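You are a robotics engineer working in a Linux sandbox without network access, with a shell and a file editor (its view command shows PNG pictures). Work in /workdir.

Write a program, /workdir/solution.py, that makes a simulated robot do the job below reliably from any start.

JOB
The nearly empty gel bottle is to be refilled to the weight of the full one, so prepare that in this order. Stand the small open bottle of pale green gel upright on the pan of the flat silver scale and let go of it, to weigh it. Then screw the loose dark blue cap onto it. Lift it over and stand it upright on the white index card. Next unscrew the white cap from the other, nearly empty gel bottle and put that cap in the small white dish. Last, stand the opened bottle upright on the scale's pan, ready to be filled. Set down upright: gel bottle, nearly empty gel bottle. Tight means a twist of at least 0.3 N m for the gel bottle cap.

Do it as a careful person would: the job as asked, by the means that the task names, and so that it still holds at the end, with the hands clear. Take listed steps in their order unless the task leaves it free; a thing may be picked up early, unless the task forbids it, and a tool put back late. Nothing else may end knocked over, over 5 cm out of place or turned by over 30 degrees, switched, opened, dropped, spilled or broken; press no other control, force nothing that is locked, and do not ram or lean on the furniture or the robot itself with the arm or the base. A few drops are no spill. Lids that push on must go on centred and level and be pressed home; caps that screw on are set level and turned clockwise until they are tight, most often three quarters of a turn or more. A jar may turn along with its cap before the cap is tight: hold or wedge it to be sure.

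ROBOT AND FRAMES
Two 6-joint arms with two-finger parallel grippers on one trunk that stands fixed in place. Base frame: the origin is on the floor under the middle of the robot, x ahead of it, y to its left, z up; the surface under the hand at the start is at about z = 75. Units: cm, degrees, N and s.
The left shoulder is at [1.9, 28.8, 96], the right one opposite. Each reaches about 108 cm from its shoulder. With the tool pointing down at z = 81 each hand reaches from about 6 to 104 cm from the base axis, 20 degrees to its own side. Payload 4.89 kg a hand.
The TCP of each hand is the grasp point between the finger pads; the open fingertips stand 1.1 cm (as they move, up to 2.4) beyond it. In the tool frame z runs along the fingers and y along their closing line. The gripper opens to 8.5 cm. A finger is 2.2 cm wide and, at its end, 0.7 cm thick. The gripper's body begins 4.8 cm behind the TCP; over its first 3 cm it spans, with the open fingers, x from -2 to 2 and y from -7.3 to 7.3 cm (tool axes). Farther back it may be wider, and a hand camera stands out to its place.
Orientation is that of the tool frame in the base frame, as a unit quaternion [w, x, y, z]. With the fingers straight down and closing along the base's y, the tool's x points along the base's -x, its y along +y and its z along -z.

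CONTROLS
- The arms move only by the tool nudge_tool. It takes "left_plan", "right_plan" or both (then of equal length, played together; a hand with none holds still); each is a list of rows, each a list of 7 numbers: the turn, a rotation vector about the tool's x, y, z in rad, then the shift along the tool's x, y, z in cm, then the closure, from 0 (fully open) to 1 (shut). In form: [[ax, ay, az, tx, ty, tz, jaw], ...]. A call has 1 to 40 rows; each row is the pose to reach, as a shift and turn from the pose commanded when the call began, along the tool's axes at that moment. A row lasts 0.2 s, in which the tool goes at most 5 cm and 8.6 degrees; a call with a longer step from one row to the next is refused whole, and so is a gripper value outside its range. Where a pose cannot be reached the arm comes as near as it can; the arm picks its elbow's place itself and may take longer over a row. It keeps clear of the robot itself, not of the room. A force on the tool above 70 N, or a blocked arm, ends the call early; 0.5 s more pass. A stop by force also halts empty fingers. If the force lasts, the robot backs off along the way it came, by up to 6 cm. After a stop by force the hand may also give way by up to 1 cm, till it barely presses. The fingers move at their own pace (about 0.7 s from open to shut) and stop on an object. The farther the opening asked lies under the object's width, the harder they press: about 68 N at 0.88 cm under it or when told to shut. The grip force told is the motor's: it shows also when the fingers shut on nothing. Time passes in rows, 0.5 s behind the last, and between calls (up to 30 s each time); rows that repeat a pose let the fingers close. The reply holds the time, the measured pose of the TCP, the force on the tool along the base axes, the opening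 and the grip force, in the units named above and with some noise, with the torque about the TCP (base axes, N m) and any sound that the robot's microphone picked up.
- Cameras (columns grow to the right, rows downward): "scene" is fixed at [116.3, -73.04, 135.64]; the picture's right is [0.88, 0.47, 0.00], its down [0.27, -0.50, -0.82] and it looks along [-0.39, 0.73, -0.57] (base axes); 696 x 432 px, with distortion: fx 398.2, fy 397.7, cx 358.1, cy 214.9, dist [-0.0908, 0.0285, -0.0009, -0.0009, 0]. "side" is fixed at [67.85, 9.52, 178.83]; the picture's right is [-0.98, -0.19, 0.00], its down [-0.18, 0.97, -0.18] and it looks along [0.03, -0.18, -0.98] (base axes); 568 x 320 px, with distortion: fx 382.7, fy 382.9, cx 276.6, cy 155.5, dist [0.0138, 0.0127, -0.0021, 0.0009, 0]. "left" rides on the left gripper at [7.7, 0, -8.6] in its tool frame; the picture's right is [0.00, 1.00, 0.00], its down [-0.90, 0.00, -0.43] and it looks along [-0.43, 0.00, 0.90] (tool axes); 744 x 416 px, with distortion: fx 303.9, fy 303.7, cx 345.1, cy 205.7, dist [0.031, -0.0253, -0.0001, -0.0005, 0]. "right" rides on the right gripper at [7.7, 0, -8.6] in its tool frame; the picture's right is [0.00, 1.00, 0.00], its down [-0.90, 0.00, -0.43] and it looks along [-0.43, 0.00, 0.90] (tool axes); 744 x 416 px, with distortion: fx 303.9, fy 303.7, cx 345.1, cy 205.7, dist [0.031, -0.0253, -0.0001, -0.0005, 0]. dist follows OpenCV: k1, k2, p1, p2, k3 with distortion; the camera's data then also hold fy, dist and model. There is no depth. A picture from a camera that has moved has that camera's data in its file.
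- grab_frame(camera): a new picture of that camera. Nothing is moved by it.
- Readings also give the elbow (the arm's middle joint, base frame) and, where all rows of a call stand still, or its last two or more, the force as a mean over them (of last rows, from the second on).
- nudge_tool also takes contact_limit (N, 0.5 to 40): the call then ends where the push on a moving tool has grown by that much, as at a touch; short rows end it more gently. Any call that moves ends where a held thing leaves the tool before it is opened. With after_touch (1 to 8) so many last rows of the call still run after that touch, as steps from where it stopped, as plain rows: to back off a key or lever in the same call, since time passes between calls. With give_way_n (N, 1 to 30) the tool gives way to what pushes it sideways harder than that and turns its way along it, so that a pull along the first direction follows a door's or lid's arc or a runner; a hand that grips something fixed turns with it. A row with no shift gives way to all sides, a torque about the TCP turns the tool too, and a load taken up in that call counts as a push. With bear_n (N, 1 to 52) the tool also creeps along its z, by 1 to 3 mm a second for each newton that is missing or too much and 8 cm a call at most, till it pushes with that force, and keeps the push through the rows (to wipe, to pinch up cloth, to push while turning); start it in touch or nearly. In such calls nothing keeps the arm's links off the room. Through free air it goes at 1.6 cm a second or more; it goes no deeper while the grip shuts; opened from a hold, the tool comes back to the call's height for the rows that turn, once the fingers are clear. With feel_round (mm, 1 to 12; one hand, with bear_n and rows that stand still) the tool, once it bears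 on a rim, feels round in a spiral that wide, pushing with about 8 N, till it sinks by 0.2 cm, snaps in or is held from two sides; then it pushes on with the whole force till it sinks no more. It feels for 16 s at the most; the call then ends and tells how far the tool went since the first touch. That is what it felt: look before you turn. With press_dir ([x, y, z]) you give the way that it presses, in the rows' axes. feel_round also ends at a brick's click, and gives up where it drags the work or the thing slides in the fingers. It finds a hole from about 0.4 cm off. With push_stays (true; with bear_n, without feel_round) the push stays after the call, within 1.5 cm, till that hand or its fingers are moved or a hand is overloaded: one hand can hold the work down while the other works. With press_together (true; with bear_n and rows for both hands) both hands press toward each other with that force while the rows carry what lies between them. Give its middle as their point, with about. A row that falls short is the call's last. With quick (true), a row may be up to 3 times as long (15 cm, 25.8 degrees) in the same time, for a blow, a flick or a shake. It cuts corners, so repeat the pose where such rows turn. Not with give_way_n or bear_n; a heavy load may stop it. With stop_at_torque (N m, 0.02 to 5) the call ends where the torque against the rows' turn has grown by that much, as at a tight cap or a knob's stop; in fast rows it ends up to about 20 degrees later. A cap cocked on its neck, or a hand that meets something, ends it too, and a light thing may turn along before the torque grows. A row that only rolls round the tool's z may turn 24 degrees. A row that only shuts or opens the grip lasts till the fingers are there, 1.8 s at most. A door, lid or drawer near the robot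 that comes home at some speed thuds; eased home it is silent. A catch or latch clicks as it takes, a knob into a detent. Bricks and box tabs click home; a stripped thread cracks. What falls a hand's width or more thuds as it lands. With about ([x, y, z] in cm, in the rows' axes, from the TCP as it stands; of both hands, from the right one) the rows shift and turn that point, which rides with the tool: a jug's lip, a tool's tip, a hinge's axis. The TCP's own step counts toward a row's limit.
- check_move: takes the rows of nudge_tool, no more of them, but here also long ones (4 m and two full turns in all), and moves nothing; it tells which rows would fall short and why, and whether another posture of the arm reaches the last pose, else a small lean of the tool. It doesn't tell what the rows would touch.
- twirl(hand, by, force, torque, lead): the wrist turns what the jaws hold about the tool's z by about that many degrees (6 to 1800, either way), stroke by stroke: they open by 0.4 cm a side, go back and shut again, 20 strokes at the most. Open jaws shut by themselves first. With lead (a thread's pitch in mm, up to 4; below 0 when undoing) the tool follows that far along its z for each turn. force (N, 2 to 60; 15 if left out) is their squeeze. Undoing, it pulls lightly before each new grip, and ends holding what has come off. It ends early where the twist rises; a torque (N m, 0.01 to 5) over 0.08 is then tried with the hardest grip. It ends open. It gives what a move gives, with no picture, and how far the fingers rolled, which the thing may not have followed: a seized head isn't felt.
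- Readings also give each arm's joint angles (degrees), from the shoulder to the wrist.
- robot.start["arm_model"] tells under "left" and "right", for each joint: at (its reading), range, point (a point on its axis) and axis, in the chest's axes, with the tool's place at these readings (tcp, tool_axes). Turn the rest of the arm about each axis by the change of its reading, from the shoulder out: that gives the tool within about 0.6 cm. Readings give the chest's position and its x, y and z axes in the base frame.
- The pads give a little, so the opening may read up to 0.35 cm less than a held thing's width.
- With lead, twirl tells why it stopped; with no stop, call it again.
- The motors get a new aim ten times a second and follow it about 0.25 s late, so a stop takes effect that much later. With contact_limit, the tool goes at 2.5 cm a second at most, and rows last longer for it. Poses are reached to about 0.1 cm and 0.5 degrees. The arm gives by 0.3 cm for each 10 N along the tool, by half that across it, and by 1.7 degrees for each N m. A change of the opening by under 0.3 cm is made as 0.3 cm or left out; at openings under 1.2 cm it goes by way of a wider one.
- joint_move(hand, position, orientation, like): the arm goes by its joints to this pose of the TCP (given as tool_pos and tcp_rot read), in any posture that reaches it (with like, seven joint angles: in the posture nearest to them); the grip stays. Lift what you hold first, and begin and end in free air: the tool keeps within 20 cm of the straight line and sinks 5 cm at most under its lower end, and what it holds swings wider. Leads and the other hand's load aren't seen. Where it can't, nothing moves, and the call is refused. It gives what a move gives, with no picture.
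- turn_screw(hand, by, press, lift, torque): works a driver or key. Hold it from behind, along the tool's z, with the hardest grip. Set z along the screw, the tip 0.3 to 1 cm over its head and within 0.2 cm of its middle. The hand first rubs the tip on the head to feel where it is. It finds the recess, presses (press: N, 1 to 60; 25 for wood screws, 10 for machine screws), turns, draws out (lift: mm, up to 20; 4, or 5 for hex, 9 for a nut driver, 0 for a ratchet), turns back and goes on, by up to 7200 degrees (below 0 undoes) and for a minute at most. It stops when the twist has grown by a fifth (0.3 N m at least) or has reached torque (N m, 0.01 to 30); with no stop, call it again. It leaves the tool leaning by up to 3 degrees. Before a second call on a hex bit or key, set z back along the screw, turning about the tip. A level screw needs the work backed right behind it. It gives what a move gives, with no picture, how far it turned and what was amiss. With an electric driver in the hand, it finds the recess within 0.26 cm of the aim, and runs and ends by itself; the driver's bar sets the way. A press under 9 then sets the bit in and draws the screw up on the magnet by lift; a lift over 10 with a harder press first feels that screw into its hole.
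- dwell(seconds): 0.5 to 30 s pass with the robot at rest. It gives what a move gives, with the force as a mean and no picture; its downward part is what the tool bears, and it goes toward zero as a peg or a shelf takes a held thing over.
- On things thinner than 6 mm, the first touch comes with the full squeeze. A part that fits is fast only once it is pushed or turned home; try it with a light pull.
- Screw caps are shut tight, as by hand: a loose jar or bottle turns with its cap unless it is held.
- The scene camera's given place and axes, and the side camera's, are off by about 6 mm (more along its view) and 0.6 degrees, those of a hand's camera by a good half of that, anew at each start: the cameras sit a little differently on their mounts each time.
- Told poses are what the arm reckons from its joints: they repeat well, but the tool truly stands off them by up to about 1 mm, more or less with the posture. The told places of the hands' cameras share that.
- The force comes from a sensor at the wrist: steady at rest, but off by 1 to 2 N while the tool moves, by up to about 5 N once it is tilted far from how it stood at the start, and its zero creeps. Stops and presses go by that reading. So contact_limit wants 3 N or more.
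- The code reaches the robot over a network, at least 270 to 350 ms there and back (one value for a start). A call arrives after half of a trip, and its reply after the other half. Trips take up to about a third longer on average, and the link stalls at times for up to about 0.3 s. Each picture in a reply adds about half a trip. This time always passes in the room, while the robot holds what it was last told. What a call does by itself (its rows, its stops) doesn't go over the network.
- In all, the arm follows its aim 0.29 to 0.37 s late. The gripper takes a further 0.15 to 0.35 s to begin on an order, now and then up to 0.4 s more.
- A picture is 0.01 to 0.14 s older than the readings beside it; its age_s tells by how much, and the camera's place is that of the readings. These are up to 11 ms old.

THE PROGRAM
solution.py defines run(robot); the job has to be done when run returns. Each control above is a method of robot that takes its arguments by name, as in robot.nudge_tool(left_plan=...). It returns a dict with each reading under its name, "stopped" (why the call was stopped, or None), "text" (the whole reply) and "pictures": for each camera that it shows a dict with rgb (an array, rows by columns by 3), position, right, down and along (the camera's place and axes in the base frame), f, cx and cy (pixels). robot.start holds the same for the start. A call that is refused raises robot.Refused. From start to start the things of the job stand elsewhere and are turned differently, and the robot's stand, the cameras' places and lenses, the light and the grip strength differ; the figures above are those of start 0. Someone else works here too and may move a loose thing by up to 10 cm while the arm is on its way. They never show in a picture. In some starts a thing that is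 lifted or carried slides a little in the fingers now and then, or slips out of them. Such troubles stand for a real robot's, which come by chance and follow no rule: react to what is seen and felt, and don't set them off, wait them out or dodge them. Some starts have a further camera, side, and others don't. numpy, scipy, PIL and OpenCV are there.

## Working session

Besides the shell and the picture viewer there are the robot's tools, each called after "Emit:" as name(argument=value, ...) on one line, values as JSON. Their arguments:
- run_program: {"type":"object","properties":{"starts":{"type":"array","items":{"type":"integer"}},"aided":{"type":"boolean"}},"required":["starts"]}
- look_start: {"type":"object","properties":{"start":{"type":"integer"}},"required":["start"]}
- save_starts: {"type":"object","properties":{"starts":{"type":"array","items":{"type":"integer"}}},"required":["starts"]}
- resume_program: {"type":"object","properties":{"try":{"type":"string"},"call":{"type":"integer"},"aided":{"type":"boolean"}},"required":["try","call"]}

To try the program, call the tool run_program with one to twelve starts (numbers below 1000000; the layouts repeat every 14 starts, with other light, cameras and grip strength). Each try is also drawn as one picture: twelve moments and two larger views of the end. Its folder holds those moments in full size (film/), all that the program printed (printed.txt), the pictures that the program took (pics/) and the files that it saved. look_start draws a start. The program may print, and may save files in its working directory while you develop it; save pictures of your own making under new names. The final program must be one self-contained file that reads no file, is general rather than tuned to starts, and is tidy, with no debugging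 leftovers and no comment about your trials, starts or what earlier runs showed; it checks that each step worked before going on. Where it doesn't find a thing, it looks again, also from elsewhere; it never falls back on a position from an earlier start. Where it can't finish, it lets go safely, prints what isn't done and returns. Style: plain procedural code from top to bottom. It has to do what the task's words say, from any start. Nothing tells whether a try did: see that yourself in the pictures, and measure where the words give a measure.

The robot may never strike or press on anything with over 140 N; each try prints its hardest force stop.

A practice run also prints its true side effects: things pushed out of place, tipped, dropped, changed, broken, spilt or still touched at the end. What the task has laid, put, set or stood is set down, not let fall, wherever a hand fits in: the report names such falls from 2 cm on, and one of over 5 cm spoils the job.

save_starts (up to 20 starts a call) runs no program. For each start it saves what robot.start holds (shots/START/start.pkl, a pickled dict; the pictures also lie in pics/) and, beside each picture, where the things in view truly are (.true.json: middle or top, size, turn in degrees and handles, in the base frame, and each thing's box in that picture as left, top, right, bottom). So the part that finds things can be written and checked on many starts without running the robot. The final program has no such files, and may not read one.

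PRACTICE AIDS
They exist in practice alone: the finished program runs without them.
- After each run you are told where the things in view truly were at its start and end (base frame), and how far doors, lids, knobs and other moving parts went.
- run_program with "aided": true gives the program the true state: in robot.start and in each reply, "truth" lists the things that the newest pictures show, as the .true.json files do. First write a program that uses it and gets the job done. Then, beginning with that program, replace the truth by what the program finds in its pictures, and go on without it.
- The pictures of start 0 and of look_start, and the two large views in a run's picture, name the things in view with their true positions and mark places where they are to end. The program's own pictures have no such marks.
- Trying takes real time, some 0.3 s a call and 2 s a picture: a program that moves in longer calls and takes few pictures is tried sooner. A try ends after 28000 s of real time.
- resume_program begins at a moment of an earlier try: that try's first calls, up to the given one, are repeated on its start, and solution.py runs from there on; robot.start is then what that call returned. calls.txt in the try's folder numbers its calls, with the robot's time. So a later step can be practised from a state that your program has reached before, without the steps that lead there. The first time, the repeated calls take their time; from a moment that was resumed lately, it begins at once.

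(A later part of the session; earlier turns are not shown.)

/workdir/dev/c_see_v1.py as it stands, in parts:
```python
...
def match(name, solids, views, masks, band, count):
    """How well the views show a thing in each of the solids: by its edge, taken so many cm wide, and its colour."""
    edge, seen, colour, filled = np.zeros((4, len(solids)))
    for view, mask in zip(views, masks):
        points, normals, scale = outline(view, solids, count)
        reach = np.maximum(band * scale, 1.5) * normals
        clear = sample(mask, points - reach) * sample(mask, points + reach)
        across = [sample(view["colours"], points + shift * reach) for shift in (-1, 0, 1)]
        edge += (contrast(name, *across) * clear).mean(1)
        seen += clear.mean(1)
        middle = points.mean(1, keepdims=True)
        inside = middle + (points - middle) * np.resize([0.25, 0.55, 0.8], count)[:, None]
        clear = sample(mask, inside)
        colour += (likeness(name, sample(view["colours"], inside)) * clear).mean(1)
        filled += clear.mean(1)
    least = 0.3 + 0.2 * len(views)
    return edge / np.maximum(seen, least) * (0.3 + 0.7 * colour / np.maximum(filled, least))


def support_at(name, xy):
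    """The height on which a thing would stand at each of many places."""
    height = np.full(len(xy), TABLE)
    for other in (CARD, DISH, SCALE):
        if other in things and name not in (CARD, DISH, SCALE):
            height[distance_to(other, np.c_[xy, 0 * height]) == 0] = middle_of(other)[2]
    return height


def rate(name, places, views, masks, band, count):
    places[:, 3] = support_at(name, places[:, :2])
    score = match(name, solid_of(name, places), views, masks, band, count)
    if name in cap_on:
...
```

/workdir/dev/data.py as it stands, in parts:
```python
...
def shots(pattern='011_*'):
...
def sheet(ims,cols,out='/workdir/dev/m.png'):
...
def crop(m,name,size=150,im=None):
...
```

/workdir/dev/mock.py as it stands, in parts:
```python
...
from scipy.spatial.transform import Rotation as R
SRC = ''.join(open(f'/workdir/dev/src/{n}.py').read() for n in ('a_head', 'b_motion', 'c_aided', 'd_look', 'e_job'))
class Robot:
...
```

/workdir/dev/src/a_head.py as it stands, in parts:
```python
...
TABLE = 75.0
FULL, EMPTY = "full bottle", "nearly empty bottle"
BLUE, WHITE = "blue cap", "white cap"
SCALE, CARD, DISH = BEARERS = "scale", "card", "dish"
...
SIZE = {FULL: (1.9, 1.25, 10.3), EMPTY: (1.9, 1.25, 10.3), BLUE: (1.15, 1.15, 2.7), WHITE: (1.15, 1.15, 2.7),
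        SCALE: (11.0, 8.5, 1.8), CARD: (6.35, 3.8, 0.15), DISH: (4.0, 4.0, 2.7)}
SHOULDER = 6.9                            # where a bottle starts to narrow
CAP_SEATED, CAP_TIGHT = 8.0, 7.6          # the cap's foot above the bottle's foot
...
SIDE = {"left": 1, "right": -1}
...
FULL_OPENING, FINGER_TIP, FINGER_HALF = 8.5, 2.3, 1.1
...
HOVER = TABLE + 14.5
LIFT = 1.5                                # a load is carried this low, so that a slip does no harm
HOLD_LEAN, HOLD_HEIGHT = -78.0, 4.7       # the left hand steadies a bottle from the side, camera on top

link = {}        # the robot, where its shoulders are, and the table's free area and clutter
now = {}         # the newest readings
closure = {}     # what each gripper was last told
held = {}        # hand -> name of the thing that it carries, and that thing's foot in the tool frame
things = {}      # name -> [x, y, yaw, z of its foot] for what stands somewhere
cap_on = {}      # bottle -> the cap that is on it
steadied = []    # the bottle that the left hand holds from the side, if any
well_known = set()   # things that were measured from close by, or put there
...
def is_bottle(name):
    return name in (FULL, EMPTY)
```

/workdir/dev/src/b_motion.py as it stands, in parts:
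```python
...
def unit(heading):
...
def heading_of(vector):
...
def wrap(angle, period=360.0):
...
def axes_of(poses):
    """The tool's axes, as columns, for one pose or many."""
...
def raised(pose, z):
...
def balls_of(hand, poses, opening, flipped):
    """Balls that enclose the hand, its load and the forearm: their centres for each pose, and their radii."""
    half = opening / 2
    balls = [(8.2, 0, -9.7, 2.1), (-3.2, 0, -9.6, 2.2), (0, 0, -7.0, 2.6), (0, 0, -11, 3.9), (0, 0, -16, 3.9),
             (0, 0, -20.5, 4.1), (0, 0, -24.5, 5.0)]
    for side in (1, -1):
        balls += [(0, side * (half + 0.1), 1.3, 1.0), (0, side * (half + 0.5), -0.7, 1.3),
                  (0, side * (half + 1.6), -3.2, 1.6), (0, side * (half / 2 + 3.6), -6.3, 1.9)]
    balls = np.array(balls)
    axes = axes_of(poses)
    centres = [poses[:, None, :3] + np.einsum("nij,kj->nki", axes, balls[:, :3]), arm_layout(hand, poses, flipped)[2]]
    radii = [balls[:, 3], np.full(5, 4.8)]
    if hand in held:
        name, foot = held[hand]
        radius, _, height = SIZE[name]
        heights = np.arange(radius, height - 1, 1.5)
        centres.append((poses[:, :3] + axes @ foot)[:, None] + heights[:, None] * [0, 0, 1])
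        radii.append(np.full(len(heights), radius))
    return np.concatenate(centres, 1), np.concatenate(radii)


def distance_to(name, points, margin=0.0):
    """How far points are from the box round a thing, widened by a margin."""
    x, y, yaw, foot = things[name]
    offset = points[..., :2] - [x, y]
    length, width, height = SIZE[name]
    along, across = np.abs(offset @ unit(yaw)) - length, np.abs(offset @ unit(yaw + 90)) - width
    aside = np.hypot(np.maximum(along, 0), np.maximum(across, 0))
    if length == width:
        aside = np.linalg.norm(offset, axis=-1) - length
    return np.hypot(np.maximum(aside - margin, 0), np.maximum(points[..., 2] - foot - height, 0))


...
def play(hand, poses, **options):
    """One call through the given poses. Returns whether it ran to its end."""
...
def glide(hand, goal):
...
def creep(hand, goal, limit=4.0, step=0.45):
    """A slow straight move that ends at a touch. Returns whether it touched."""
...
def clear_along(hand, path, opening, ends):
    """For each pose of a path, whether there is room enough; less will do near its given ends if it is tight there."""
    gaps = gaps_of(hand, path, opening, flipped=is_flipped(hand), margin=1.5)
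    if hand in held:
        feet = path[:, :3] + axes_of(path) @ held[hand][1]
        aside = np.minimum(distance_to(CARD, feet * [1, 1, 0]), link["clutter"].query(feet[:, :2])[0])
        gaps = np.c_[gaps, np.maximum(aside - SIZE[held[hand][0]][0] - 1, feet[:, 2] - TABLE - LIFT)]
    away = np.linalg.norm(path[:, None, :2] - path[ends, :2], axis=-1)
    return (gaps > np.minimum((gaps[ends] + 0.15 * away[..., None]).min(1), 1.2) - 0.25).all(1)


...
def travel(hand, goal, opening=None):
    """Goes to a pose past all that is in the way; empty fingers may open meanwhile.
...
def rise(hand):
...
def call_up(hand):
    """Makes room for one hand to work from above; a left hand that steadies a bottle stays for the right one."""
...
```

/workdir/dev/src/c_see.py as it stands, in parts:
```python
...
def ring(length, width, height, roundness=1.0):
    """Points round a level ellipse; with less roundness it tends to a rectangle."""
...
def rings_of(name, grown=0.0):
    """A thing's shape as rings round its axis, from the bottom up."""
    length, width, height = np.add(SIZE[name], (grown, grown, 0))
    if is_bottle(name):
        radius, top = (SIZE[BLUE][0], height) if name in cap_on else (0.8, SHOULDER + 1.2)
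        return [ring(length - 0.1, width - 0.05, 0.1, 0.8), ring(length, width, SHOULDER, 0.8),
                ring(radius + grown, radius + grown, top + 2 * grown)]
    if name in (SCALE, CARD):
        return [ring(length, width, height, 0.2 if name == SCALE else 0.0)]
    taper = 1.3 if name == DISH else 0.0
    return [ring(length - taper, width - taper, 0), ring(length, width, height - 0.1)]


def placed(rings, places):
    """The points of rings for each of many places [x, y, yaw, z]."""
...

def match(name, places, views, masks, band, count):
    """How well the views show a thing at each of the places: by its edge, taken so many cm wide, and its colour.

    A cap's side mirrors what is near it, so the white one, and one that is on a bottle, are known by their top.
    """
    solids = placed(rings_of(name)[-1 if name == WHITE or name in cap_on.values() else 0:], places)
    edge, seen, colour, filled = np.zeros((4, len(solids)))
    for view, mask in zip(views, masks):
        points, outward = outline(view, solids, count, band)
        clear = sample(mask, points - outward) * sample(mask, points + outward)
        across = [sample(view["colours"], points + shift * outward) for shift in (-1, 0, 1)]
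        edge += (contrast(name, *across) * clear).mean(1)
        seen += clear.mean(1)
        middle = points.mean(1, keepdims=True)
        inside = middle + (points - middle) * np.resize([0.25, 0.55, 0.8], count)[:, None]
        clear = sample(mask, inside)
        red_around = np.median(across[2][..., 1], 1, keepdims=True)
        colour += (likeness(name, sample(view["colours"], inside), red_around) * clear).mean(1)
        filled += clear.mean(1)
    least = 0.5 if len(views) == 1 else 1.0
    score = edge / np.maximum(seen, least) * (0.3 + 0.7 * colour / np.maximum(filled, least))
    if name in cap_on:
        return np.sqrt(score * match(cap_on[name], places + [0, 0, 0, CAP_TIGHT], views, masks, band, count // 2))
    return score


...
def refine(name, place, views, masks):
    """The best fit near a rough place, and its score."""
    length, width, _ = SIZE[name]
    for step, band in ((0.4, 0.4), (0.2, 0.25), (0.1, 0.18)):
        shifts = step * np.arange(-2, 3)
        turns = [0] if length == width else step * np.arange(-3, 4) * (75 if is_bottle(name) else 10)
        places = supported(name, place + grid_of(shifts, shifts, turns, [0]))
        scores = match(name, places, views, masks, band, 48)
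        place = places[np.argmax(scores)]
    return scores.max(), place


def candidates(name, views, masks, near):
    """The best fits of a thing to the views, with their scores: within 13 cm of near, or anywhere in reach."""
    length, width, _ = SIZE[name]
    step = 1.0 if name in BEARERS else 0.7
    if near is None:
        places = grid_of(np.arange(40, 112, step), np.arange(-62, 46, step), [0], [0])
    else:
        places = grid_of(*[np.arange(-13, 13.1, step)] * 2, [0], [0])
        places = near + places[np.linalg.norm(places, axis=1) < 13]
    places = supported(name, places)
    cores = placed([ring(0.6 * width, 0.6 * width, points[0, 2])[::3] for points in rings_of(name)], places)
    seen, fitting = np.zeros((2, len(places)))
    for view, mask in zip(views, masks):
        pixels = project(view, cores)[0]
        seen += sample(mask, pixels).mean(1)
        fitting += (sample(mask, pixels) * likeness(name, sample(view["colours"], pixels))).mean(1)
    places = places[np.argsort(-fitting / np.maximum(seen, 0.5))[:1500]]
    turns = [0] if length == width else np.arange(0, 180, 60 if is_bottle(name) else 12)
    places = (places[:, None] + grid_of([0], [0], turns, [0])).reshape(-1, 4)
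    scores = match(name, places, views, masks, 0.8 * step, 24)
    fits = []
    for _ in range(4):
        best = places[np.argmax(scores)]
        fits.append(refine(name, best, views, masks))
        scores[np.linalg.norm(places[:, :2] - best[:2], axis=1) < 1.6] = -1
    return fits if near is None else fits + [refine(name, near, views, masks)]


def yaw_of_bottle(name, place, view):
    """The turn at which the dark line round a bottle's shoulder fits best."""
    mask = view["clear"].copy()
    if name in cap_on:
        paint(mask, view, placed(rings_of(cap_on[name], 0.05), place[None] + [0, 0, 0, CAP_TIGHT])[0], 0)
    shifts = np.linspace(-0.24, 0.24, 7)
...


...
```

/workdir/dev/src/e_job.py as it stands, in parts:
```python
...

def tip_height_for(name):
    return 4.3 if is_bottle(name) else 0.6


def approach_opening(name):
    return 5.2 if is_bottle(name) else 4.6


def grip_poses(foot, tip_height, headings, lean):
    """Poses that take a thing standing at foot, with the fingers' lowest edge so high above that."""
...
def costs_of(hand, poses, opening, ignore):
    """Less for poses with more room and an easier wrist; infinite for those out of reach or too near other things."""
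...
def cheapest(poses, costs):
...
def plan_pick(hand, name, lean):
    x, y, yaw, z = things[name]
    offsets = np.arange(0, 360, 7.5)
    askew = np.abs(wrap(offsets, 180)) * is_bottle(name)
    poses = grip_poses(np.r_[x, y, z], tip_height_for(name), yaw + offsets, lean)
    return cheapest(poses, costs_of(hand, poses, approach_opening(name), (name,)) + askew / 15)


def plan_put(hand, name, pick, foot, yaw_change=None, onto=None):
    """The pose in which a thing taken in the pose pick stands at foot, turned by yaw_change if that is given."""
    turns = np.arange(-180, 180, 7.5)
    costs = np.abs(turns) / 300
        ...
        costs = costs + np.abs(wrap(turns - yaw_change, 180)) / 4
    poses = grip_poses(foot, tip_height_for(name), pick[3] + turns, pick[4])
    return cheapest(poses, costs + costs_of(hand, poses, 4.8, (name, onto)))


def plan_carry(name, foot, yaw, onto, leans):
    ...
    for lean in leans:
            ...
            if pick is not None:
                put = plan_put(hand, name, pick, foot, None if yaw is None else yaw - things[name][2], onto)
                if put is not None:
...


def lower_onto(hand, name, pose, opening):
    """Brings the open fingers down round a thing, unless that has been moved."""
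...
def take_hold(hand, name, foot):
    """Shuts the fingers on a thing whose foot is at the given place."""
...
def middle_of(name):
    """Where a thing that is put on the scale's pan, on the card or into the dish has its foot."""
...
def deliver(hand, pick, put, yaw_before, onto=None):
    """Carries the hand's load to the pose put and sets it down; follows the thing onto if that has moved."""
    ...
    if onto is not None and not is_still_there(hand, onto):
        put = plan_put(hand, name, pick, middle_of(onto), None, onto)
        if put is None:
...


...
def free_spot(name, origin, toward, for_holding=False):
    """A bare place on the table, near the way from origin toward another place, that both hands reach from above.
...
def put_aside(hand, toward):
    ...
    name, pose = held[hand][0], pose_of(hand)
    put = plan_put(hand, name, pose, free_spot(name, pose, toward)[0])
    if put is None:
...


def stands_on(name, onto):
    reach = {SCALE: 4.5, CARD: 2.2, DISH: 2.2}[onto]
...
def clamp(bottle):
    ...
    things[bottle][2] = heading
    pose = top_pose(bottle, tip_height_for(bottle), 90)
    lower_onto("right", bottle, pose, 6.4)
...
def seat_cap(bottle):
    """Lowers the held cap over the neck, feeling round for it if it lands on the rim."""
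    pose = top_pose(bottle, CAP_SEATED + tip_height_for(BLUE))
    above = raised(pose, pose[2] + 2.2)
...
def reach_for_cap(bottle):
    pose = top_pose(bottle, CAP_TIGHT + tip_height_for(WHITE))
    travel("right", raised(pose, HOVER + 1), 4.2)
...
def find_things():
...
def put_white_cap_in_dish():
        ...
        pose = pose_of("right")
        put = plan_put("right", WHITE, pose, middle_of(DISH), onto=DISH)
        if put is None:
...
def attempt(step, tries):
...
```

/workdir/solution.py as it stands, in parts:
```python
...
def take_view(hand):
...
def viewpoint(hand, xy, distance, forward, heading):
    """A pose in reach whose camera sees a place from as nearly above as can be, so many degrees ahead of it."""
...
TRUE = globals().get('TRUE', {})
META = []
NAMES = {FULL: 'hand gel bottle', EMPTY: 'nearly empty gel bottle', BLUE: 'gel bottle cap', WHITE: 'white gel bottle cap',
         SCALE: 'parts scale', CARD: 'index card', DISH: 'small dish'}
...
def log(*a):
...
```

```bash
cd /workdir && python3 - <<'E'
import re
def sub(f, a, b, n=1):
    p='dev/src/'+f; s=open(p).read()
    assert s.count(a)>=1, (f,a)
    if n==1: assert s.count(a)==1, (f,a,s.count(a))
    open(p,'w').write(s.replace(a,b))
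# head
sub('a_head.py','''cap_on = {}      # bottle -> the cap that is on it
''','''lying = set()    # things that lie on their side; their place is under their middle, their yaw points to their top
cap_on = {}      # bottle -> the cap that is on it
''')
sub('a_head.py','''    return name in (FULL, EMPTY)
''','''    return name in (FULL, EMPTY)


def size_of(name):
    length, width, height = SIZE[name]
    return (height / 2, length, 2 * width) if name in lying else (length, width, height)
''')
# motion
sub('b_motion.py','''        radius, _, height = SIZE[name]
        heights = np.arange(radius, height - 1, 1.5)''','''        radius, _, height = size_of(name)
        heights = np.arange(min(radius, height / 2), height - 1, 1.5)''')
sub('b_motion.py','''    length, width, height = SIZE[name]
    along, across''','''    length, width, height = size_of(name)
    along, across''')
sub('b_motion.py','SIZE[held[hand][0]][0]','size_of(held[hand][0])[0]')
# see
sub('c_see.py','''    if is_bottle(name):
        radius, top = (SIZE[BLUE][0], height) if name in cap_on else (0.8, SHOULDER + 1.2)
        return [ring(length - 0.1, width - 0.05, 0.1, 0.8), ring(length, width, SHOULDER, 0.8),
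                ring(radius + grown, radius + grown, top + 2 * grown)]
    if name in (SCALE, CARD):
        return [ring(length, width, height, 0.2 if name == SCALE else 0.0)]
    taper = 1.3 if name == DISH else 0.0
    return [ring(length - taper, width - taper, 0), ring(length, width, height - 0.1)]
''','''    if is_bottle(name):
        radius, top = (SIZE[BLUE][0] + grown, height) if name in cap_on else (0.8 + grown, SHOULDER + 1.2)
        rings = [ring(length - 0.1, width - 0.05, 0.1, 0.8), ring(length, width, SHOULDER, 0.8),
                 ring(radius, radius, CAP_TIGHT), ring(radius, radius, top + 2 * grown)]
    elif name in (SCALE, CARD):
        rings = [ring(length, width, height, 0.2 if name == SCALE else 0.0)]
    else:
        taper = 1.3 if name == DISH else 0.0
        rings = [ring(length - taper, width - taper, 0), ring(length, width, height - 0.1)]
    return [np.roll(points, 1, 1) + [-height / 2, 0, width - grown] for points in rings] if name in lying else rings
''')
sub('c_see.py','''def match(name, places, views, masks, band, count):
    """How well the views show a thing at each of the places: by its edge, taken so many cm wide, and its colour.

    A cap's side mirrors what is near it, so the white one, and one that is on a bottle, are known by their top.
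    """
    solids = placed(rings_of(name)[-1 if name == WHITE or name in cap_on.values() else 0:], places)
    edge,''','''def agreement(name, solids, views, masks, band, count):
    """How well the views show a thing as each of the solids: by its edge, taken so many cm wide, and its colour."""
    edge,''')
sub('c_see.py','''    score = edge / np.maximum(seen, least) * (0.3 + 0.7 * colour / np.maximum(filled, least))
    if name in cap_on:
        return np.sqrt(score * match(cap_on[name], places + [0, 0, 0, CAP_TIGHT], views, masks, band, count // 2))
    return score
''','''    return edge / np.maximum(seen, least) * (0.3 + 0.7 * colour / np.maximum(filled, least))


def match(name, places, views, masks, band, count):
    """The scores of a thing at many places.

    A cap's side mirrors what is near it, so the white one, and one that is on a bottle, are known by their top.
    """
    rings = rings_of(name)
    top = rings[-2 if name in lying else -1:]
    scores = agreement(name, placed(top if name == WHITE else rings, places), views, masks, band, count)
    if name in cap_on:
        return np.sqrt(scores * agreement(cap_on[name], placed(top, places), views, masks, band, count // 2))
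    return scores
''')
sub('c_see.py','''    length, width, _ = SIZE[name]
    for step, band in ((0.4, 0.4), (0.2, 0.25), (0.1, 0.18)):
        shifts = step * np.arange(-2, 3)
        turns = [0] if length == width else step * np.arange(-3, 4) * (75 if is_bottle(name) else 10)''','''    length, width, _ = size_of(name)
    for step, band in ((0.4, 0.4), (0.2, 0.25), (0.1, 0.18)):
        shifts = step * np.arange(-2, 3)
        turns = [0] if length == width else step * np.arange(-3, 4) * (75 if length < 2 else 10)''')
sub('c_see.py','''    length, width, _ = SIZE[name]
    step = 1.0 if name in BEARERS else 0.7''','''    length, width, _ = size_of(name)
    step = 1.0 if name in BEARERS else 0.7''')
sub('c_see.py','''points[0, 2])[::3] for points''','''points[:, 2].mean())[::3] for points''')
sub('c_see.py','''np.arange(0, 180, 60 if is_bottle(name) else 12)''','''np.arange(0, 360 if name in lying else 180, 60 if length < 2 else 12)''')
sub('c_see.py','''placed(rings_of(cap_on[name], 0.05), place[None] + [0, 0, 0, CAP_TIGHT])[0], 0)''','''placed(rings_of(name, 0.05)[2:], place[None])[0], 0)''')
# job
sub('e_job.py','''def tip_height_for(name):
    return 4.3 if is_bottle(name) else 0.6


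def approach_opening(name):
    return 5.2 if is_bottle(name) else 4.6
''','''def approach_opening(name):
    return 2 * size_of(name)[1] + (2.7 if is_bottle(name) else 2.3)
''')
sub('e_job.py','''    x, y, yaw, z = things[name]
    offsets = np.arange(0, 360, 7.5)
    askew = np.abs(wrap(offsets, 180)) * is_bottle(name)
    poses = grip_poses(np.r_[x, y, z], tip_height_for(name), yaw + offsets, lean)
    return cheapest(poses, costs_of(hand, poses, approach_opening(name), (name,)) + askew / 15)
''','''    """The pose in which to take a thing across its narrow side; an open bottle low down, so that it has room to slide."""
    x, y, yaw, z = things[name]
    tips = [TIP_ON_CAP] if name in lying or not is_bottle(name) else [TIP_ON_BOTTLE] + [TIP_LOW] * (name not in cap_on)
    poses = np.concatenate([grip_poses(np.r_[x, y, z], tip, yaw + np.arange(0, 360, 7.5), lean) for tip in tips])
    askew = np.abs(wrap(poses[:, 3] - yaw, 180)) * (1 / 5 if name in lying else is_bottle(name) / 15)
    return cheapest(poses, costs_of(hand, poses, approach_opening(name), (name,)) + askew + 0.6 * poses[:, 2])
''')
sub('e_job.py','''def plan_put(hand, name, pick, foot, yaw_change=None, onto=None):
    """The pose in which a thing taken in the pose pick stands at foot, turned by yaw_change if that is given."""
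''','''def plan_put(hand, name, grip, pose, foot, yaw_change=None, onto=None):
    """The pose that stands a thing at foot, leaning like the given one and turned from it by yaw_change, if given.

    grip is the thing's foot in the tool frame.
    """
''')
sub('e_job.py','''    poses = grip_poses(foot, tip_height_for(name), pick[3] + turns, pick[4])
    return cheapest(poses, costs + costs_of(hand, poses, 4.8, (name, onto)))
''','''    poses = pose + turns[:, None] * [0, 0, 0, 1, 0]
    poses[:, :3] = foot - axes_of(poses) @ grip
    return cheapest(poses, costs + costs_of(hand, poses, approach_opening(name), (name, onto)))
''')
sub('e_job.py','''                put = plan_put(hand, name, pick, foot, None''','''                grip = (things[name][[0, 1, 3]] - pick[:3]) @ axes_of(pick)
                put = plan_put(hand, name, grip, pick, foot, None''')
sub('e_job.py','''put = plan_put(hand, name, pick, middle_of(onto), None, onto)''','''put = plan_put(hand, *held[hand], put, middle_of(onto), onto=onto)''')
sub('e_job.py','''put = plan_put(hand, name, pose, free_spot(name, pose, toward)[0])''','''put = plan_put(hand, *held[hand], pose, free_spot(name, pose, toward)[0])''')
sub('e_job.py','''plan_put("right", WHITE, pose, middle_of(DISH), onto=DISH)''','''plan_put("right", *held["right"], pose, middle_of(DISH), onto=DISH)''')
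sub('e_job.py','tip_height_for(bottle)','TIP_ON_BOTTLE')
sub('e_job.py','tip_height_for(name)','TIP_ON_CAP')
sub('e_job.py','tip_height_for(BLUE)','TIP_ON_CAP')
sub('e_job.py','tip_height_for(WHITE)','TIP_ON_CAP',0)
sub('a_head.py','''HOLD_LEAN, HOLD_HEIGHT''','''TIP_ON_CAP, TIP_LOW, TIP_ON_BOTTLE = 0.6, 2.6, 4.3    # how high above a thing's foot the fingers end
HOLD_LEAN, HOLD_HEIGHT''')
sub('e_job.py','''def stands_on(name, onto):''','''def tip(name):
    """Gives a thing a quarter turn: the hand takes it leaning toward the end that is to go down, and leans back."""
    x, y, yaw, z = things[name]
    _, width, height = SIZE[name]
    reach = min(height / 2, 4.0)
    middle = np.r_[[x, y] - (height / 2 - reach) * unit(yaw), z + width]
    poses = np.array([np.r_[middle, way + turn, lean] for way in ([yaw] if name in lying else range(0, 360, 15))
                      for turn, lean in ((0, -45), (180, 45))])
    poses[:, :3] -= 2.1 * axes_of(poses)[:, :, 2]
    spot = free_spot(name, middle, middle)[0]
    for hand in ("right", "left"):
        pick = cheapest(poses, costs_of(hand, poses, approach_opening(name), (name,)))
        if pick is None:
            continue
        foot = middle + np.r_[np.sign(pick[4]) * reach * unit(pick[3]), 0]
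        put = plan_put(hand, name, (foot - pick[:3]) @ axes_of(pick), pick * [1, 1, 1, 1, -1], spot)
        if put is not None:
            log('tip', name, hand, pick, put)
            call_up(hand)
            lower_onto(hand, name, pick, approach_opening(name))
            take_hold(hand, name, foot)
            glide(hand, raised(pick, pick[2] + reach + LIFT))
            lying.symmetric_difference_update({name})
            deliver(hand, pick, put, heading_of(middle - foot))
            return True
    return False


def stands_on(name, onto):''')
E
cat > dev/src/x_tip.py <<'E'

# ---------------------------------------------------------------- experiment
def truth_place(name):
    t = TRUE[NAMES[name]]
    if t.get('tilt', 0) > 45 and t.get('tilt', 0) < 135:
        lying.add(name)
        top = TRUE['blue press top' if name in (BLUE, FULL) else 'white press top']['centre'] if name != FULL or FULL in cap_on else None
        yaw = heading_of(np.subtract(top, t['centre'])) if top else GUESS[name]
        if name == FULL and not top:
            yaw = yaw + wrap(t['yaw'] + 90 - yaw, 180)
        return np.r_[t['centre'][:2] + (SIZE[name][2] / 2 - 4.45) * is_bottle(name) * unit(yaw), yaw, TABLE]
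    lying.discard(name)
    return np.r_[t['centre'][:2], t['yaw'], TABLE]
GUESS = {}
def locate(name, views, near=None):
    return truth_place(name) + (0 if name not in BEARERS else [0, 0, 90 * (name == SCALE), 0])
def looks(name, specs):
    for distance, forward, turn in specs:
        pose = viewpoint('right', things[name], distance, forward, turn)
        if pose is not None:
            travel('right', pose, FULL_OPENING); take_view('right'); things[name] = truth_place(name)
            META[-1]['subject'] = [name, name in lying, things[name].tolist(), TRUE[NAMES[name]].get('tilt')]
            log('look', name, TRUE[NAMES[name]])
def topple(name):
    x, y, yaw, z = things[name]
    way = yaw + 90 if abs(wrap(yaw + 90 - heading_of(link['outline'].mean(0) - [x, y]))) < 90 else yaw - 90
    ways = [(min(distance_to(o, np.r_[[x, y] + 7 * unit(w), TABLE]) for o in things if o != name), w) for w in (yaw + 90, yaw - 90)]
    way = max(ways)[1]; GUESS[name] = way
    pose = np.r_[[x, y] - 3.5 * unit(way), TABLE + 6.0 + 2.3, wrap(way + 90, 180), 0]
    travel('right', raised(pose, HOVER), 0.5); creep('right', pose)
    play('right', np.array([pose + np.r_[k * unit(way), 0, 0, 0] for k in (1, 2, 3, 4, 5, 5, 5)]))
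    rise('right')
    things[name] = np.r_[[x, y] + 6 * unit(way), way, TABLE]
def run(robot):
    for t in robot.start.get('truth', []):
        TRUE[t['name']] = t
    now.update(robot.start)
    link["robot"] = robot
    for hand in SIDE:
        link[hand] = np.add(robot.start["chest position"], robot.start["arm_model"][hand]["point"][0])
        closure[hand] = 0.0
    cap_on[EMPTY] = WHITE
    try:
        try:
            find_things()
        except KeyError:
            find_things()
        def blue():
            well_known.add(BLUE); log('tipped', tip(BLUE)); call_up('right')
            looks(BLUE, [(25, 9, 0), (40, 18, 60)]); y = things[BLUE][2]
            looks(BLUE, [(22, 32, y), (22, 32, y + 180)])
            things[BLUE][2] += 180; keep = things[BLUE].copy()
            log('tipped', tip(BLUE)); call_up('right')
            looks(BLUE, [(25, 9, 0), (40, 18, 60), (22, 25, -60)])
        def bottle(name):
            call_up('right'); topple(name); looks(name, [(40, 18, 0), (25, 9, 70), (25, 9, -50)]); well_known.add(name)
            log('tipped', tip(name)); call_up('right'); looks(name, [(25, 9, 0)])
        for step in (blue, lambda: bottle(EMPTY), lambda: bottle(FULL)):
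            attempt(step, 1)
    finally:
        json.dump(META, open('meta.json', 'w'))
E
cat dev/src/{a_head,b_motion,c_see,d_look,e_job,z_debug,x_tip}.py > solution.py; export OMP_NUM_THREADS=1 OPENBLAS_NUM_THREADS=1; timeout 500 python3 dev/mock.py all 0 1 2>&1 | tail -30
```

```text
1 1 t=520 calls=169 pics=32 high=20 carries=6 [0.3 0.4 0.1] [] []
0 0 t=521 calls=166 pics=32 high=13 carries=6 [0.2 0.1 0.1] [] []
3 3 t=493 calls=159 pics=30 high=17 carries=5 [0.1 0.2 0.7] [] []
2 2 t=522 calls=168 pics=32 high=12 carries=6 [0.6 0.6 0.1] [] []
5 5 t=512 calls=169 pics=32 high=20 carries=6 [0.4 0.2 0.2] [] []
4 4 t=518 calls=167 pics=32 high=18 carries=6 [0.4 0.3 0.3] [] []
6 6 t=531 calls=175 pics=35 high=18 carries=6 [0.2 0.1 0.4] [] ['Setback: the dish is not where it was.']
7 7 t=572 calls=187 pics=34 high=19 carries=8 [0.2 0.1 0.1] [] []
8 8 t=517 calls=167 pics=32 high=14 carries=6 [0.5 0.5 0.3] [] []
9 9 t=504 calls=165 pics=32 high=21 carries=6 [0.3 0.2 0.3] [] []
10 10 t=522 calls=170 pics=32 high=19 carries=6 [0.1 0.1 0.3] [] []
11 11 t=496 calls=165 pics=32 high=17 carries=6 [0.2 0.2 0.1] [] []
12 12 t=478 calls=156 pics=30 high=11 carries=5 [0.4 0.2 0.3] [] []
13 13 t=519 calls=170 pics=32 high=13 carries=6 [0.3 0.2 0.8] [] []
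```

Emit:
run_program(starts=[39,41,42,45], aided=true)

```text
start 39: the program ran to its end; ended at 240 s after 89 calls; force stops 0; side effects: gel bottle/cap tipped; picture: runs/017_start39/film.png
truly, at the start (base frame, cm): hand gel bottle middle [72.6, 2.5, 79.4], turned 154.0 degrees; parts scale pan top [61.1, 15.0, 76.8], turned -90.0 degrees; index card middle [55.3, -26.5, 75.1], turned -110.0 degrees; nearly empty gel bottle middle [54.8, -0.1, 79.4], turned 162.0 degrees; white gel bottle cap middle [54.8, -0.1, 83.6], turned 162.0 degrees; small dish middle [95.7, 6.2, 76.3], turned -6.0 degrees; blue press top middle [77.0, -21.0, 77.4], turned to 0.0 degrees (shut 0.0, open 20.0); rechargeable battery middle [78.7, 37.9, 77.8], turned 95.0 degrees; gel bottle cap middle [77.0, -21.0, 76.0], turned -90.0 degrees; rechargeable battery middle [78.7, 41.5, 77.8], turned 58.0 degrees; parts scale middle [59.3, 15.0, 75.9], turned -90.0 degrees; rechargeable battery middle [82.3, 37.9, 77.8], turned -16.0 degrees; rechargeable battery middle [78.7, 45.1, 77.8], turned 21.0 degrees; rechargeable battery middle [82.3, 41.5, 77.8], turned -53.0 degrees; battery rack middle [80.5, 41.5, 76.1], turned -90.0 degrees; white press top middle [54.8, -0.1, 85.0], turned to 0.0 degrees (shut 0.0, open 20.0)
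truly, at the end (base frame, cm): hand gel bottle middle [70.0, -3.1, 79.4], turned 169.0 degrees; parts scale pan top [61.1, 15.0, 76.8], turned -90.0 degrees; index card middle [55.3, -26.5, 75.1], turned -110.0 degrees; nearly empty gel bottle middle [55.0, -5.9, 79.4], turned 115.0 degrees; white gel bottle cap middle [55.0, -5.9, 83.6], turned 115.0 degrees; small dish middle [95.7, 6.2, 76.3], turned -6.0 degrees; gel bottle cap middle [72.1, -16.0, 76.6], turned -107.0 degrees; white press top middle [55.1, -5.9, 85.0], turned to 12.9 degrees (shut 0.0, open 20.0); blue press top middle [72.1, -16.0, 75.2], turned to 0.0 degrees (shut 0.0, open 20.0); large steel washer middle [82.1, 9.9, 75.2], turned -90.0 degrees; parts scale middle [59.3, 15.0, 75.9], turned -90.0 degrees; parts scale tare button middle [50.7, 9.5, 76.9], slid to -0.0 (shut 0.0, open 0.2); small usb plug middle [97.8, -23.3, 75.3], turned -58.0 degrees; rechargeable battery middle [78.7, 41.5, 77.8], turned 58.0 degrees; rechargeable battery middle [78.7, 45.1, 77.8], turned 21.0 degrees; rechargeable battery middle [78.7, 37.9, 77.8], turned 95.0 degrees
truly, parts that move: blue press top turns from 0 (shut) to 20 (open) degrees: 0 at the start, 0 to 0 on the way, 0 at the end; white press top turns from 0 (shut) to 20 (open) degrees: 0 at the start, 0 to 12.9 on the way, 12.9 at the end; parts scale tare button slides from 0 (shut) to 2 (open) mm: -0 at the start, -0 to -0 on the way, -0 at the end; test button slides from 0 (shut) to 2 (open) mm: -0 at the start, -0 to -0 on the way, -0 at the end

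start 41: the program ran to its end; ended at 238 s after 86 calls; force stops 0; side effects: gel bottle/cap tipped; picture: runs/017_start41/film.png
truly, at the start (base frame, cm): hand gel bottle middle [71.0, -7.0, 79.4], turned 19.0 degrees; parts scale pan top [74.8, 20.0, 76.8], turned -90.0 degrees; index card middle [65.9, -47.6, 75.1], turned 48.0 degrees; nearly empty gel bottle middle [54.4, 11.1, 79.4], turned 136.0 degrees; white gel bottle cap middle [54.4, 11.1, 83.6], turned 136.0 degrees; small dish middle [95.7, -7.9, 76.3], turned 118.0 degrees; white press top middle [54.4, 11.1, 85.0], turned to 0.0 degrees (shut 0.0, open 20.0); parts scale tare button middle [64.4, 14.5, 76.9], slid to -0.0 (shut 0.0, open 0.2); blue press top middle [77.0, -16.0, 77.4], turned to 0.0 degrees (shut 0.0, open 20.0); gel bottle cap middle [77.0, -16.0, 76.0], turned -90.0 degrees; parts scale middle [73.0, 20.0, 75.9], turned -90.0 degrees
truly, at the end (base frame, cm): hand gel bottle middle [69.1, -2.0, 79.4], turned -66.0 degrees; parts scale pan top [74.8, 20.0, 76.8], turned -90.0 degrees; index card middle [65.9, -47.6, 75.1], turned 48.0 degrees; nearly empty gel bottle middle [56.0, 5.0, 79.4], turned 125.0 degrees; white gel bottle cap middle [56.0, 5.0, 83.6], turned 125.0 degrees; small dish middle [95.7, -7.9, 76.3], turned 118.0 degrees; white press top middle [56.0, 5.0, 85.0], turned to 20.0 degrees (shut 0.0, open 20.0); gel bottle cap middle [68.9, -19.0, 76.6], turned -40.0 degrees; parts scale tare button middle [64.4, 14.5, 76.9], slid to -0.0 (shut 0.0, open 0.2); blue press top middle [68.9, -19.0, 75.2], turned to 0.0 degrees (shut 0.0, open 20.0); parts scale middle [73.0, 20.0, 75.9], turned -90.0 degrees; large steel washer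 middle [95.8, 14.9, 75.2], turned -90.0 degrees; small usb plug middle [97.8, -18.3, 75.3], turned -58.0 degrees; rechargeable battery middle [78.7, 42.9, 77.8], turned 95.0 degrees; audio lead middle [99.6, -30.3, 75.9]; rechargeable battery middle [78.7, 46.5, 77.8], turned 58.0 degrees
truly, parts that move: white press top turns from 0 (shut) to 20 (open) degrees: 0 at the start, 0 to 20 on the way, 20 at the end; parts scale tare button slides from 0 (shut) to 2 (open) mm: -0 at the start, -0 to -0 on the way, -0 at the end; blue press top turns from 0 (shut) to 20 (open) degrees: 0 at the start, 0 to 0 on the way, 0 at the end; front thumb screw turns from 0 (shut) to 720 (open) degrees: 0 at the start, 0 to 0 on the way, 0 at the end

start 42: the program ran to its end; ended at 239 s after 84 calls; force stops 0; side effects: gel bottle/cap tipped; old gel bottle tipped; picture: runs/017_start42/film.png
truly, at the start (base frame, cm): hand gel bottle middle [66.6, -20.3, 79.4], turned 8.0 degrees; parts scale pan top [71.8, 16.4, 76.8], turned -90.0 degrees; index card middle [76.1, -39.5, 75.1], turned -148.0 degrees; nearly empty gel bottle middle [56.2, 1.4, 79.4], turned 70.0 degrees; white gel bottle cap middle [56.2, 1.4, 83.6], turned 70.0 degrees; small dish middle [104.4, 3.9, 76.3], turned 71.0 degrees; parts scale middle [70.0, 16.4, 75.9], turned -90.0 degrees; white press top middle [56.2, 1.4, 85.0], turned to 0.0 degrees (shut 0.0, open 20.0); parts scale tare button middle [61.4, 10.9, 76.9], slid to -0.0 (shut 0.0, open 0.2); large steel washer middle [92.8, 11.3, 75.2], turned -90.0 degrees; rechargeable battery middle [83.7, 47.9, 77.8], turned 95.0 degrees; blue press top middle [82.0, -11.0, 77.4], turned to 0.0 degrees (shut 0.0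, open 20.0); rechargeable battery middle [87.3, 47.9, 77.8], turned -16.0 degrees; gel bottle cap middle [82.0, -11.0, 76.0], turned -90.0 degrees; rechargeable battery middle [83.7, 51.5, 77.8], turned 58.0 degrees
truly, at the end (base frame, cm): hand gel bottle middle [66.0, -15.0, 79.4], turned -77.0 degrees; parts scale pan top [71.8, 16.4, 76.8], turned -90.0 degrees; index card middle [76.1, -39.5, 75.1], turned -148.0 degrees; nearly empty gel bottle middle [50.6, -5.5, 1.2], turned -153.0 degrees; white gel bottle cap middle [52.4, -9.2, 1.2], turned -153.0 degrees; small dish middle [104.4, 3.9, 76.3], turned 71.0 degrees; gel bottle cap middle [78.0, -7.9, 76.6], turned 64.0 degrees; blue press top middle [78.0, -7.9, 75.2], turned to 0.1 degrees (shut 0.0, open 20.0); parts scale tare button middle [61.4, 10.9, 76.9], slid to -0.0 (shut 0.0, open 0.2); parts scale middle [70.0, 16.4, 75.9], turned -90.0 degrees; small usb plug middle [102.8, -13.3, 75.3], turned -58.0 degrees; video adapter middle [95.2, -38.6, 75.9], turned 0.0 degrees; large steel washer middle [92.8, 11.3, 75.2], turned -90.0 degrees; audio lead middle [104.6, -25.3, 75.9]; monitor lead plug middle [95.2, -44.1, 75.8], turned 0.0 degrees; adapter lead middle [106.7, -27.0, 76.9]
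truly, parts that move: white press top turns from 0 (shut) to 20 (open) degrees: 0 at the start, 0 to 1.2 on the way, 1.2 at the end; parts scale tare button slides from 0 (shut) to 2 (open) mm: -0 at the start, -0 to -0 on the way, -0 at the end; blue press top turns from 0 (shut) to 20 (open) degrees: 0 at the start, 0 to 0.1 on the way, 0.1 at the end; front thumb screw turns from 0 (shut) to 720 (open) degrees: 0 at the start, 0 to 0 on the way, 0 at the end
Setback: the fingers did not close on the nearly empty bottle.

start 45: the program ran to its end; ended at 210 s after 76 calls; force stops 0; side effects: gel bottle tipped; gel bottle/cap tipped; picture: runs/017_start45/film.png
truly, at the start (base frame, cm): hand gel bottle middle [70.7, 7.0, 79.4], turned -97.0 degrees; parts scale pan top [71.8, 31.3, 76.8], turned -90.0 degrees; index card middle [66.3, -16.1, 75.1], turned -138.0 degrees; nearly empty gel bottle middle [56.9, 13.4, 79.4], turned 6.0 degrees; white gel bottle cap middle [56.9, 13.4, 83.6], turned 6.0 degrees; small dish middle [81.6, 3.3, 76.3], turned -101.0 degrees; white press top middle [56.9, 13.4, 85.0], turned to 0.0 degrees (shut 0.0, open 20.0); parts scale tare button middle [61.4, 25.8, 76.9], slid to -0.0 (shut 0.0, open 0.2); parts scale middle [70.0, 31.3, 75.9], turned -90.0 degrees; rechargeable battery middle [83.7, 47.9, 77.8], turned 95.0 degrees; rechargeable battery middle [83.7, 51.5, 77.8], turned 58.0 degrees; rechargeable battery middle [87.3, 47.9, 77.8], turned -16.0 degrees; rechargeable battery middle [83.7, 55.1, 77.8], turned 21.0 degrees; battery rack middle [85.5, 51.5, 76.1], turned -90.0 degrees; rechargeable battery middle [87.3, 51.5, 77.8], turned -53.0 degrees; blue press top middle [82.0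, -11.0, 77.4], turned to 0.0 degrees (shut 0.0, open 20.0)
truly, at the end (base frame, cm): hand gel bottle middle [65.3, 7.6, 76.2], turned -97.0 degrees; parts scale pan top [71.8, 31.3, 76.8], turned -90.0 degrees; index card middle [66.3, -16.1, 75.1], turned -138.0 degrees; nearly empty gel bottle middle [58.6, 8.0, 79.4], turned -4.0 degrees; white gel bottle cap middle [58.6, 8.0, 83.6], turned -4.0 degrees; small dish middle [81.6, 3.3, 76.3], turned -101.0 degrees; white press top middle [58.6, 8.0, 85.0], turned to 0.0 degrees (shut 0.0, open 20.0); gel bottle cap middle [77.1, -9.1, 76.6], turned -121.0 degrees; parts scale tare button middle [61.4, 25.8, 76.9], slid to -0.0 (shut 0.0, open 0.2); blue press top middle [77.1, -9.1, 75.2], turned to 0.3 degrees (shut 0.0, open 20.0); parts scale middle [70.0, 31.3, 75.9], turned -90.0 degrees; large steel washer middle [92.8, 26.2, 75.2], turned -90.0 degrees; small usb plug middle [102.8, -13.3, 75.3], turned -58.0 degrees
truly, parts that move: white press top turns from 0 (shut) to 20 (open) degrees: 0 at the start, 0 to 0 on the way, 0 at the end; parts scale tare button slides from 0 (shut) to 2 (open) mm: -0 at the start, -0 to -0 on the way, -0 at the end; blue press top turns from 0 (shut) to 20 (open) degrees: 0 at the start, 0 to 0.7 on the way, 0.3 at the end
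```

```bash
cd /workdir && for s in 39 41 42 45; do echo == $s; grep -v "STOP\|TRUTH" runs/017_start$s/log.txt | sed "s/'name': '[a-z ]*', //; s/'size': [^]]*\], //" | cut -c1-170 | grep -v "look blue"; done
```

```text
== 39
[  7   12] tip blue cap right [ 75.52 -21.    77.63 360.    45.  ] [ 73.43 -16.38  77.83 345.   -45.  ]
[ 16   39] set down blue cap [ 71.99 -16.    74.78] surface 75.0
[ 18   43] tipped True
[ 27   65] tip blue cap right [ 70.37 -15.49  77.63 344.05  45.  ] [ 73.43 -16.41  77.83 344.05 -45.  ]
[ 37   98] set down blue cap [ 72.05 -16.04  75.23] surface 75.0
[ 39  102] tipped True
[ 51  130] look nearly empty bottle {'centre': [52.5, -6.6, 76.2], 'yaw': 159.0, 'tilt': 90, 'foot_top_z': [74.9, 77.5]}
[ 53  135] look nearly empty bottle {'centre': [52.5, -6.6, 76.2], 'yaw': 159.0, 'tilt': 90, 'foot_top_z': [74.9, 77.5]}
[ 55  142] look nearly empty bottle {'centre': [52.5, -6.6, 76.2], 'yaw': 159.0, 'tilt': 90, 'foot_top_z': [74.9, 77.5]}
[ 55  142] tip nearly empty bottle right [52.13 -7.57 77.73 68.96 45.  ] [ 56.36  -5.4   80.48  23.96 -45.  ]
[ 62  168] set down nearly empty bottle [55.02 -5.89 75.03] surface 75.0
[ 64  172] tipped True
[ 66  176] look nearly empty bottle {'centre': [55.0, -5.9, 79.4], 'yaw': 115.0, 'tilt': 0, 'foot_top_z': [75.0, 83.9]}
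[ 72  190] look full bottle {'centre': [70.0, -2.4, 76.2], 'yaw': 151.0, 'tilt': 90, 'foot_top_z': [74.9, 77.5]}
[ 74  195] look full bottle {'centre': [70.0, -2.4, 76.2], 'yaw': 151.0, 'tilt': 90, 'foot_top_z': [74.9, 77.5]}
[ 76  201] look full bottle {'centre': [70.0, -2.4, 76.2], 'yaw': 151.0, 'tilt': 90, 'foot_top_z': [74.9, 77.5]}
[ 76  201] tip full bottle right [ 69.5   -3.31  77.73 421.    45.  ] [ 70.17  -1.52  80.48 443.5  -45.  ]
[ 85  230] set down full bottle [70.11 -3.01 75.05] surface 75.0
[ 87  234] tipped True
[ 89  239] look full bottle {'centre': [70.0, -3.1, 79.4], 'yaw': 169.0, 'tilt': 0, 'foot_top_z': [75.0, 83.9]}
== 41
[  7   13] tip blue cap right [ 75.71 -16.74  77.63 390.    45.  ] [ 70.43 -18.62  77.83 375.   -45.  ]
[ 16   39] set down blue cap [ 68.98 -19.01  74.79] surface 75.0
[ 18   43] tipped True
[ 27   65] tip blue cap right [ 67.27 -19.31  77.63 375.95  45.  ] [ 70.47 -18.78  77.83 368.45 -45.  ]
[ 35   94] set down blue cap [ 68.88 -19.01  75.25] surface 75.0
[ 37   98] tipped True
[ 46  123] SOUND heard: click
[ 49  128] look nearly empty bottle {'centre': [50.3, 7.2, 76.2], 'yaw': 133.0, 'tilt': 90, 'foot_top_z': [74.9, 77.5]}
[ 51  133] look nearly empty bottle {'centre': [50.3, 7.2, 76.2], 'yaw': 133.0, 'tilt': 90, 'foot_top_z': [74.9, 77.5]}
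[ 53  140] look nearly empty bottle {'centre': [50.3, 7.2, 76.2], 'yaw': 133.0, 'tilt': 90, 'foot_top_z': [74.9, 77.5]}
[ 53  140] tip nearly empty bottle right [49.54  6.5  77.73 42.77 45.  ] [ 57.21   5.86  80.48  35.27 -45.  ]
[ 60  165] set down nearly empty bottle [56.04  5.   75.1 ] surface 75.0
[ 62  169] tipped True
[ 64  172] look nearly empty bottle {'centre': [56.0, 5.0, 79.4], 'yaw': 125.0, 'tilt': 0, 'foot_top_z': [75.0, 83.9]}
[ 70  187] look full bottle {'centre': [69.3, -1.6, 76.2], 'yaw': 17.0, 'tilt': 90, 'foot_top_z': [74.9, 77.5]}
[ 72  192] look full bottle {'centre': [69.3, -1.6, 76.2], 'yaw': 17.0, 'tilt': 90, 'foot_top_z': [74.9, 77.5]}
[ 74  198] look full bottle {'centre': [69.3, -1.6, 76.2], 'yaw': 17.0, 'tilt': 90, 'foot_top_z': [74.9, 77.5]}
[ 74  198] tip full bottle right [ 69.    -0.61  77.73 107.   -45.  ] [67.65 -2.62 80.48 24.5  45.  ]
[ 82  229] set down full bottle [69.07 -1.98 74.92] surface 75.0
[ 84  234] tipped True
[ 86  237] look full bottle {'centre': [69.1, -2.0, 79.4], 'yaw': -66.0, 'tilt': 0, 'foot_top_z': [75.0, 83.9]}
== 42
[  7   14] tip blue cap right [ 81.26 -12.29  77.63 420.    45.  ] [ 78.    -6.52  77.83 450.   -45.  ]
[ 14   37] set down blue cap [78.03 -8.02 74.81] surface 75.0
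[ 16   42] tipped True
[ 25   65] tip blue cap right [ 78.1   -9.68  77.63 450.    45.  ] [ 78.    -6.52  77.83 450.   -45.  ]
[ 35   98] set down blue cap [78.03 -8.03 75.25] surface 75.0
[ 37  102] tipped True
[ 46  132] SOUND heard: thud
[ 49  138] look nearly empty bottle {'centre': [50.6, -5.5, 1.2], 'yaw': -153.0, 'tilt': 90, 'foot_top_z': [-0.1, 2.5]}
[ 51  143] look nearly empty bottle {'centre': [50.6, -5.5, 1.2], 'yaw': -153.0, 'tilt': 90, 'foot_top_z': [-0.1, 2.5]}
[ 53  150] look nearly empty bottle {'centre': [50.6, -5.5, 1.2], 'yaw': -153.0, 'tilt': 90, 'foot_top_z': [-0.1, 2.5]}
[ 53  150] tip nearly empty bottle right [ 51.25  -4.7   77.73  50.94 -45.  ] [56.69 -2.71 80.48 28.44 45.  ]
[ 59  168] Setback: the fingers did not close on the nearly empty bottle.
[ 67  187] look full bottle {'centre': [66.0, -14.9, 76.2], 'yaw': 6.0, 'tilt': 90, 'foot_top_z': [74.9, 77.6]}
[ 69  192] look full bottle {'centre': [65.9, -14.9, 76.2], 'yaw': 6.0, 'tilt': 90, 'foot_top_z': [74.9, 77.5]}
[ 71  199] look full bottle {'centre': [65.9, -14.9, 76.2], 'yaw': 6.0, 'tilt': 90, 'foot_top_z': [74.9, 77.5]}
[ 71  199] tip full bottle right [ 65.79 -13.87  77.73  96.   -45.  ] [ 64.56 -15.35  80.48  13.5   45.  ]
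[ 80  231] set down full bottle [ 66.08 -15.08  75.02] surface 75.0
[ 82  235] tipped True
[ 84  238] look full bottle {'centre': [66.0, -15.0, 79.4], 'yaw': -77.0, 'tilt': 0, 'foot_top_z': [75.0, 83.9]}
== 45
[  7   12] tip blue cap right [ 80.57 -11.38  77.63 375.    45.  ] [ 78.05 -10.05  77.83 315.   -45.  ]
[ 16   38] set down blue cap [76.98 -9.04 74.78] surface 75.0
[ 18   42] tipped True
[ 27   66] tip blue cap right [ 75.85  -7.95  77.63 315.    45.  ] [ 78.05 -10.05  77.83 315.   -45.  ]
[ 35   95] set down blue cap [77.   -9.04 75.09] surface 75.0
[ 37   99] tipped True
[ 49  129] look nearly empty bottle {'centre': [57.3, 7.7, 76.2], 'yaw': 3.0, 'tilt': 90, 'foot_top_z': [74.9, 77.5]}
[ 51  134] look nearly empty bottle {'centre': [57.3, 7.7, 76.2], 'yaw': 3.0, 'tilt': 90, 'foot_top_z': [74.9, 77.5]}
[ 53  140] look nearly empty bottle {'centre': [57.3, 7.7, 76.2], 'yaw': 3.0, 'tilt': 90, 'foot_top_z': [74.9, 77.5]}
[ 53  140] tip nearly empty bottle right [57.34  6.67 77.73 92.08 45.  ] [ 59.14   9.48  80.48  84.58 -45.  ]
[ 60  168] set down nearly empty bottle [58.96  7.98 75.09] surface 75.0
[ 62  172] tipped True
[ 64  177] look nearly empty bottle {'centre': [59.0, 7.9, 79.4], 'yaw': -5.0, 'tilt': 0, 'foot_top_z': [75.0, 83.9]}
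[ 70  194] look full bottle {'centre': [65.3, 7.6, 76.2], 'yaw': -97.0, 'tilt': 90, 'foot_top_z': [74.9, 77.5]}
[ 72  199] look full bottle {'centre': [65.3, 7.6, 76.2], 'yaw': -97.0, 'tilt': 90, 'foot_top_z': [74.9, 77.5]}
[ 74  206] look full bottle {'centre': [65.3, 7.6, 76.2], 'yaw': -97.0, 'tilt': 90, 'foot_top_z': [74.9, 77.5]}
[ 74  206] tipped False
[ 76  210] look full bottle {'centre': [65.3, 7.6, 76.2], 'yaw': -97.0, 'tilt': 90, 'foot_top_z': [74.9, 77.5]}
```

```bash
cd /workdir && cat > dev/t1.py <<'E'
import sys; sys.path.insert(0,'/workdir/dev')
from data import *
ms=[m for m in shots('017_*') if 'subject' in m]
ims=[cv2.resize(crop(m,'blue cap',70),(180,180),interpolation=cv2.INTER_CUBIC) for m in ms if m['subject'][0]=='blue cap']
sheet(ims,7)
ims=[cv2.resize(crop(m,m['subject'][0],190),(190,190),interpolation=cv2.INTER_CUBIC) for m in ms if m['subject'][0]!='blue cap']
sheet(ims,8,'/workdir/dev/m1.png')
E
python3 dev/t1.py
```

```text
(no output)
```

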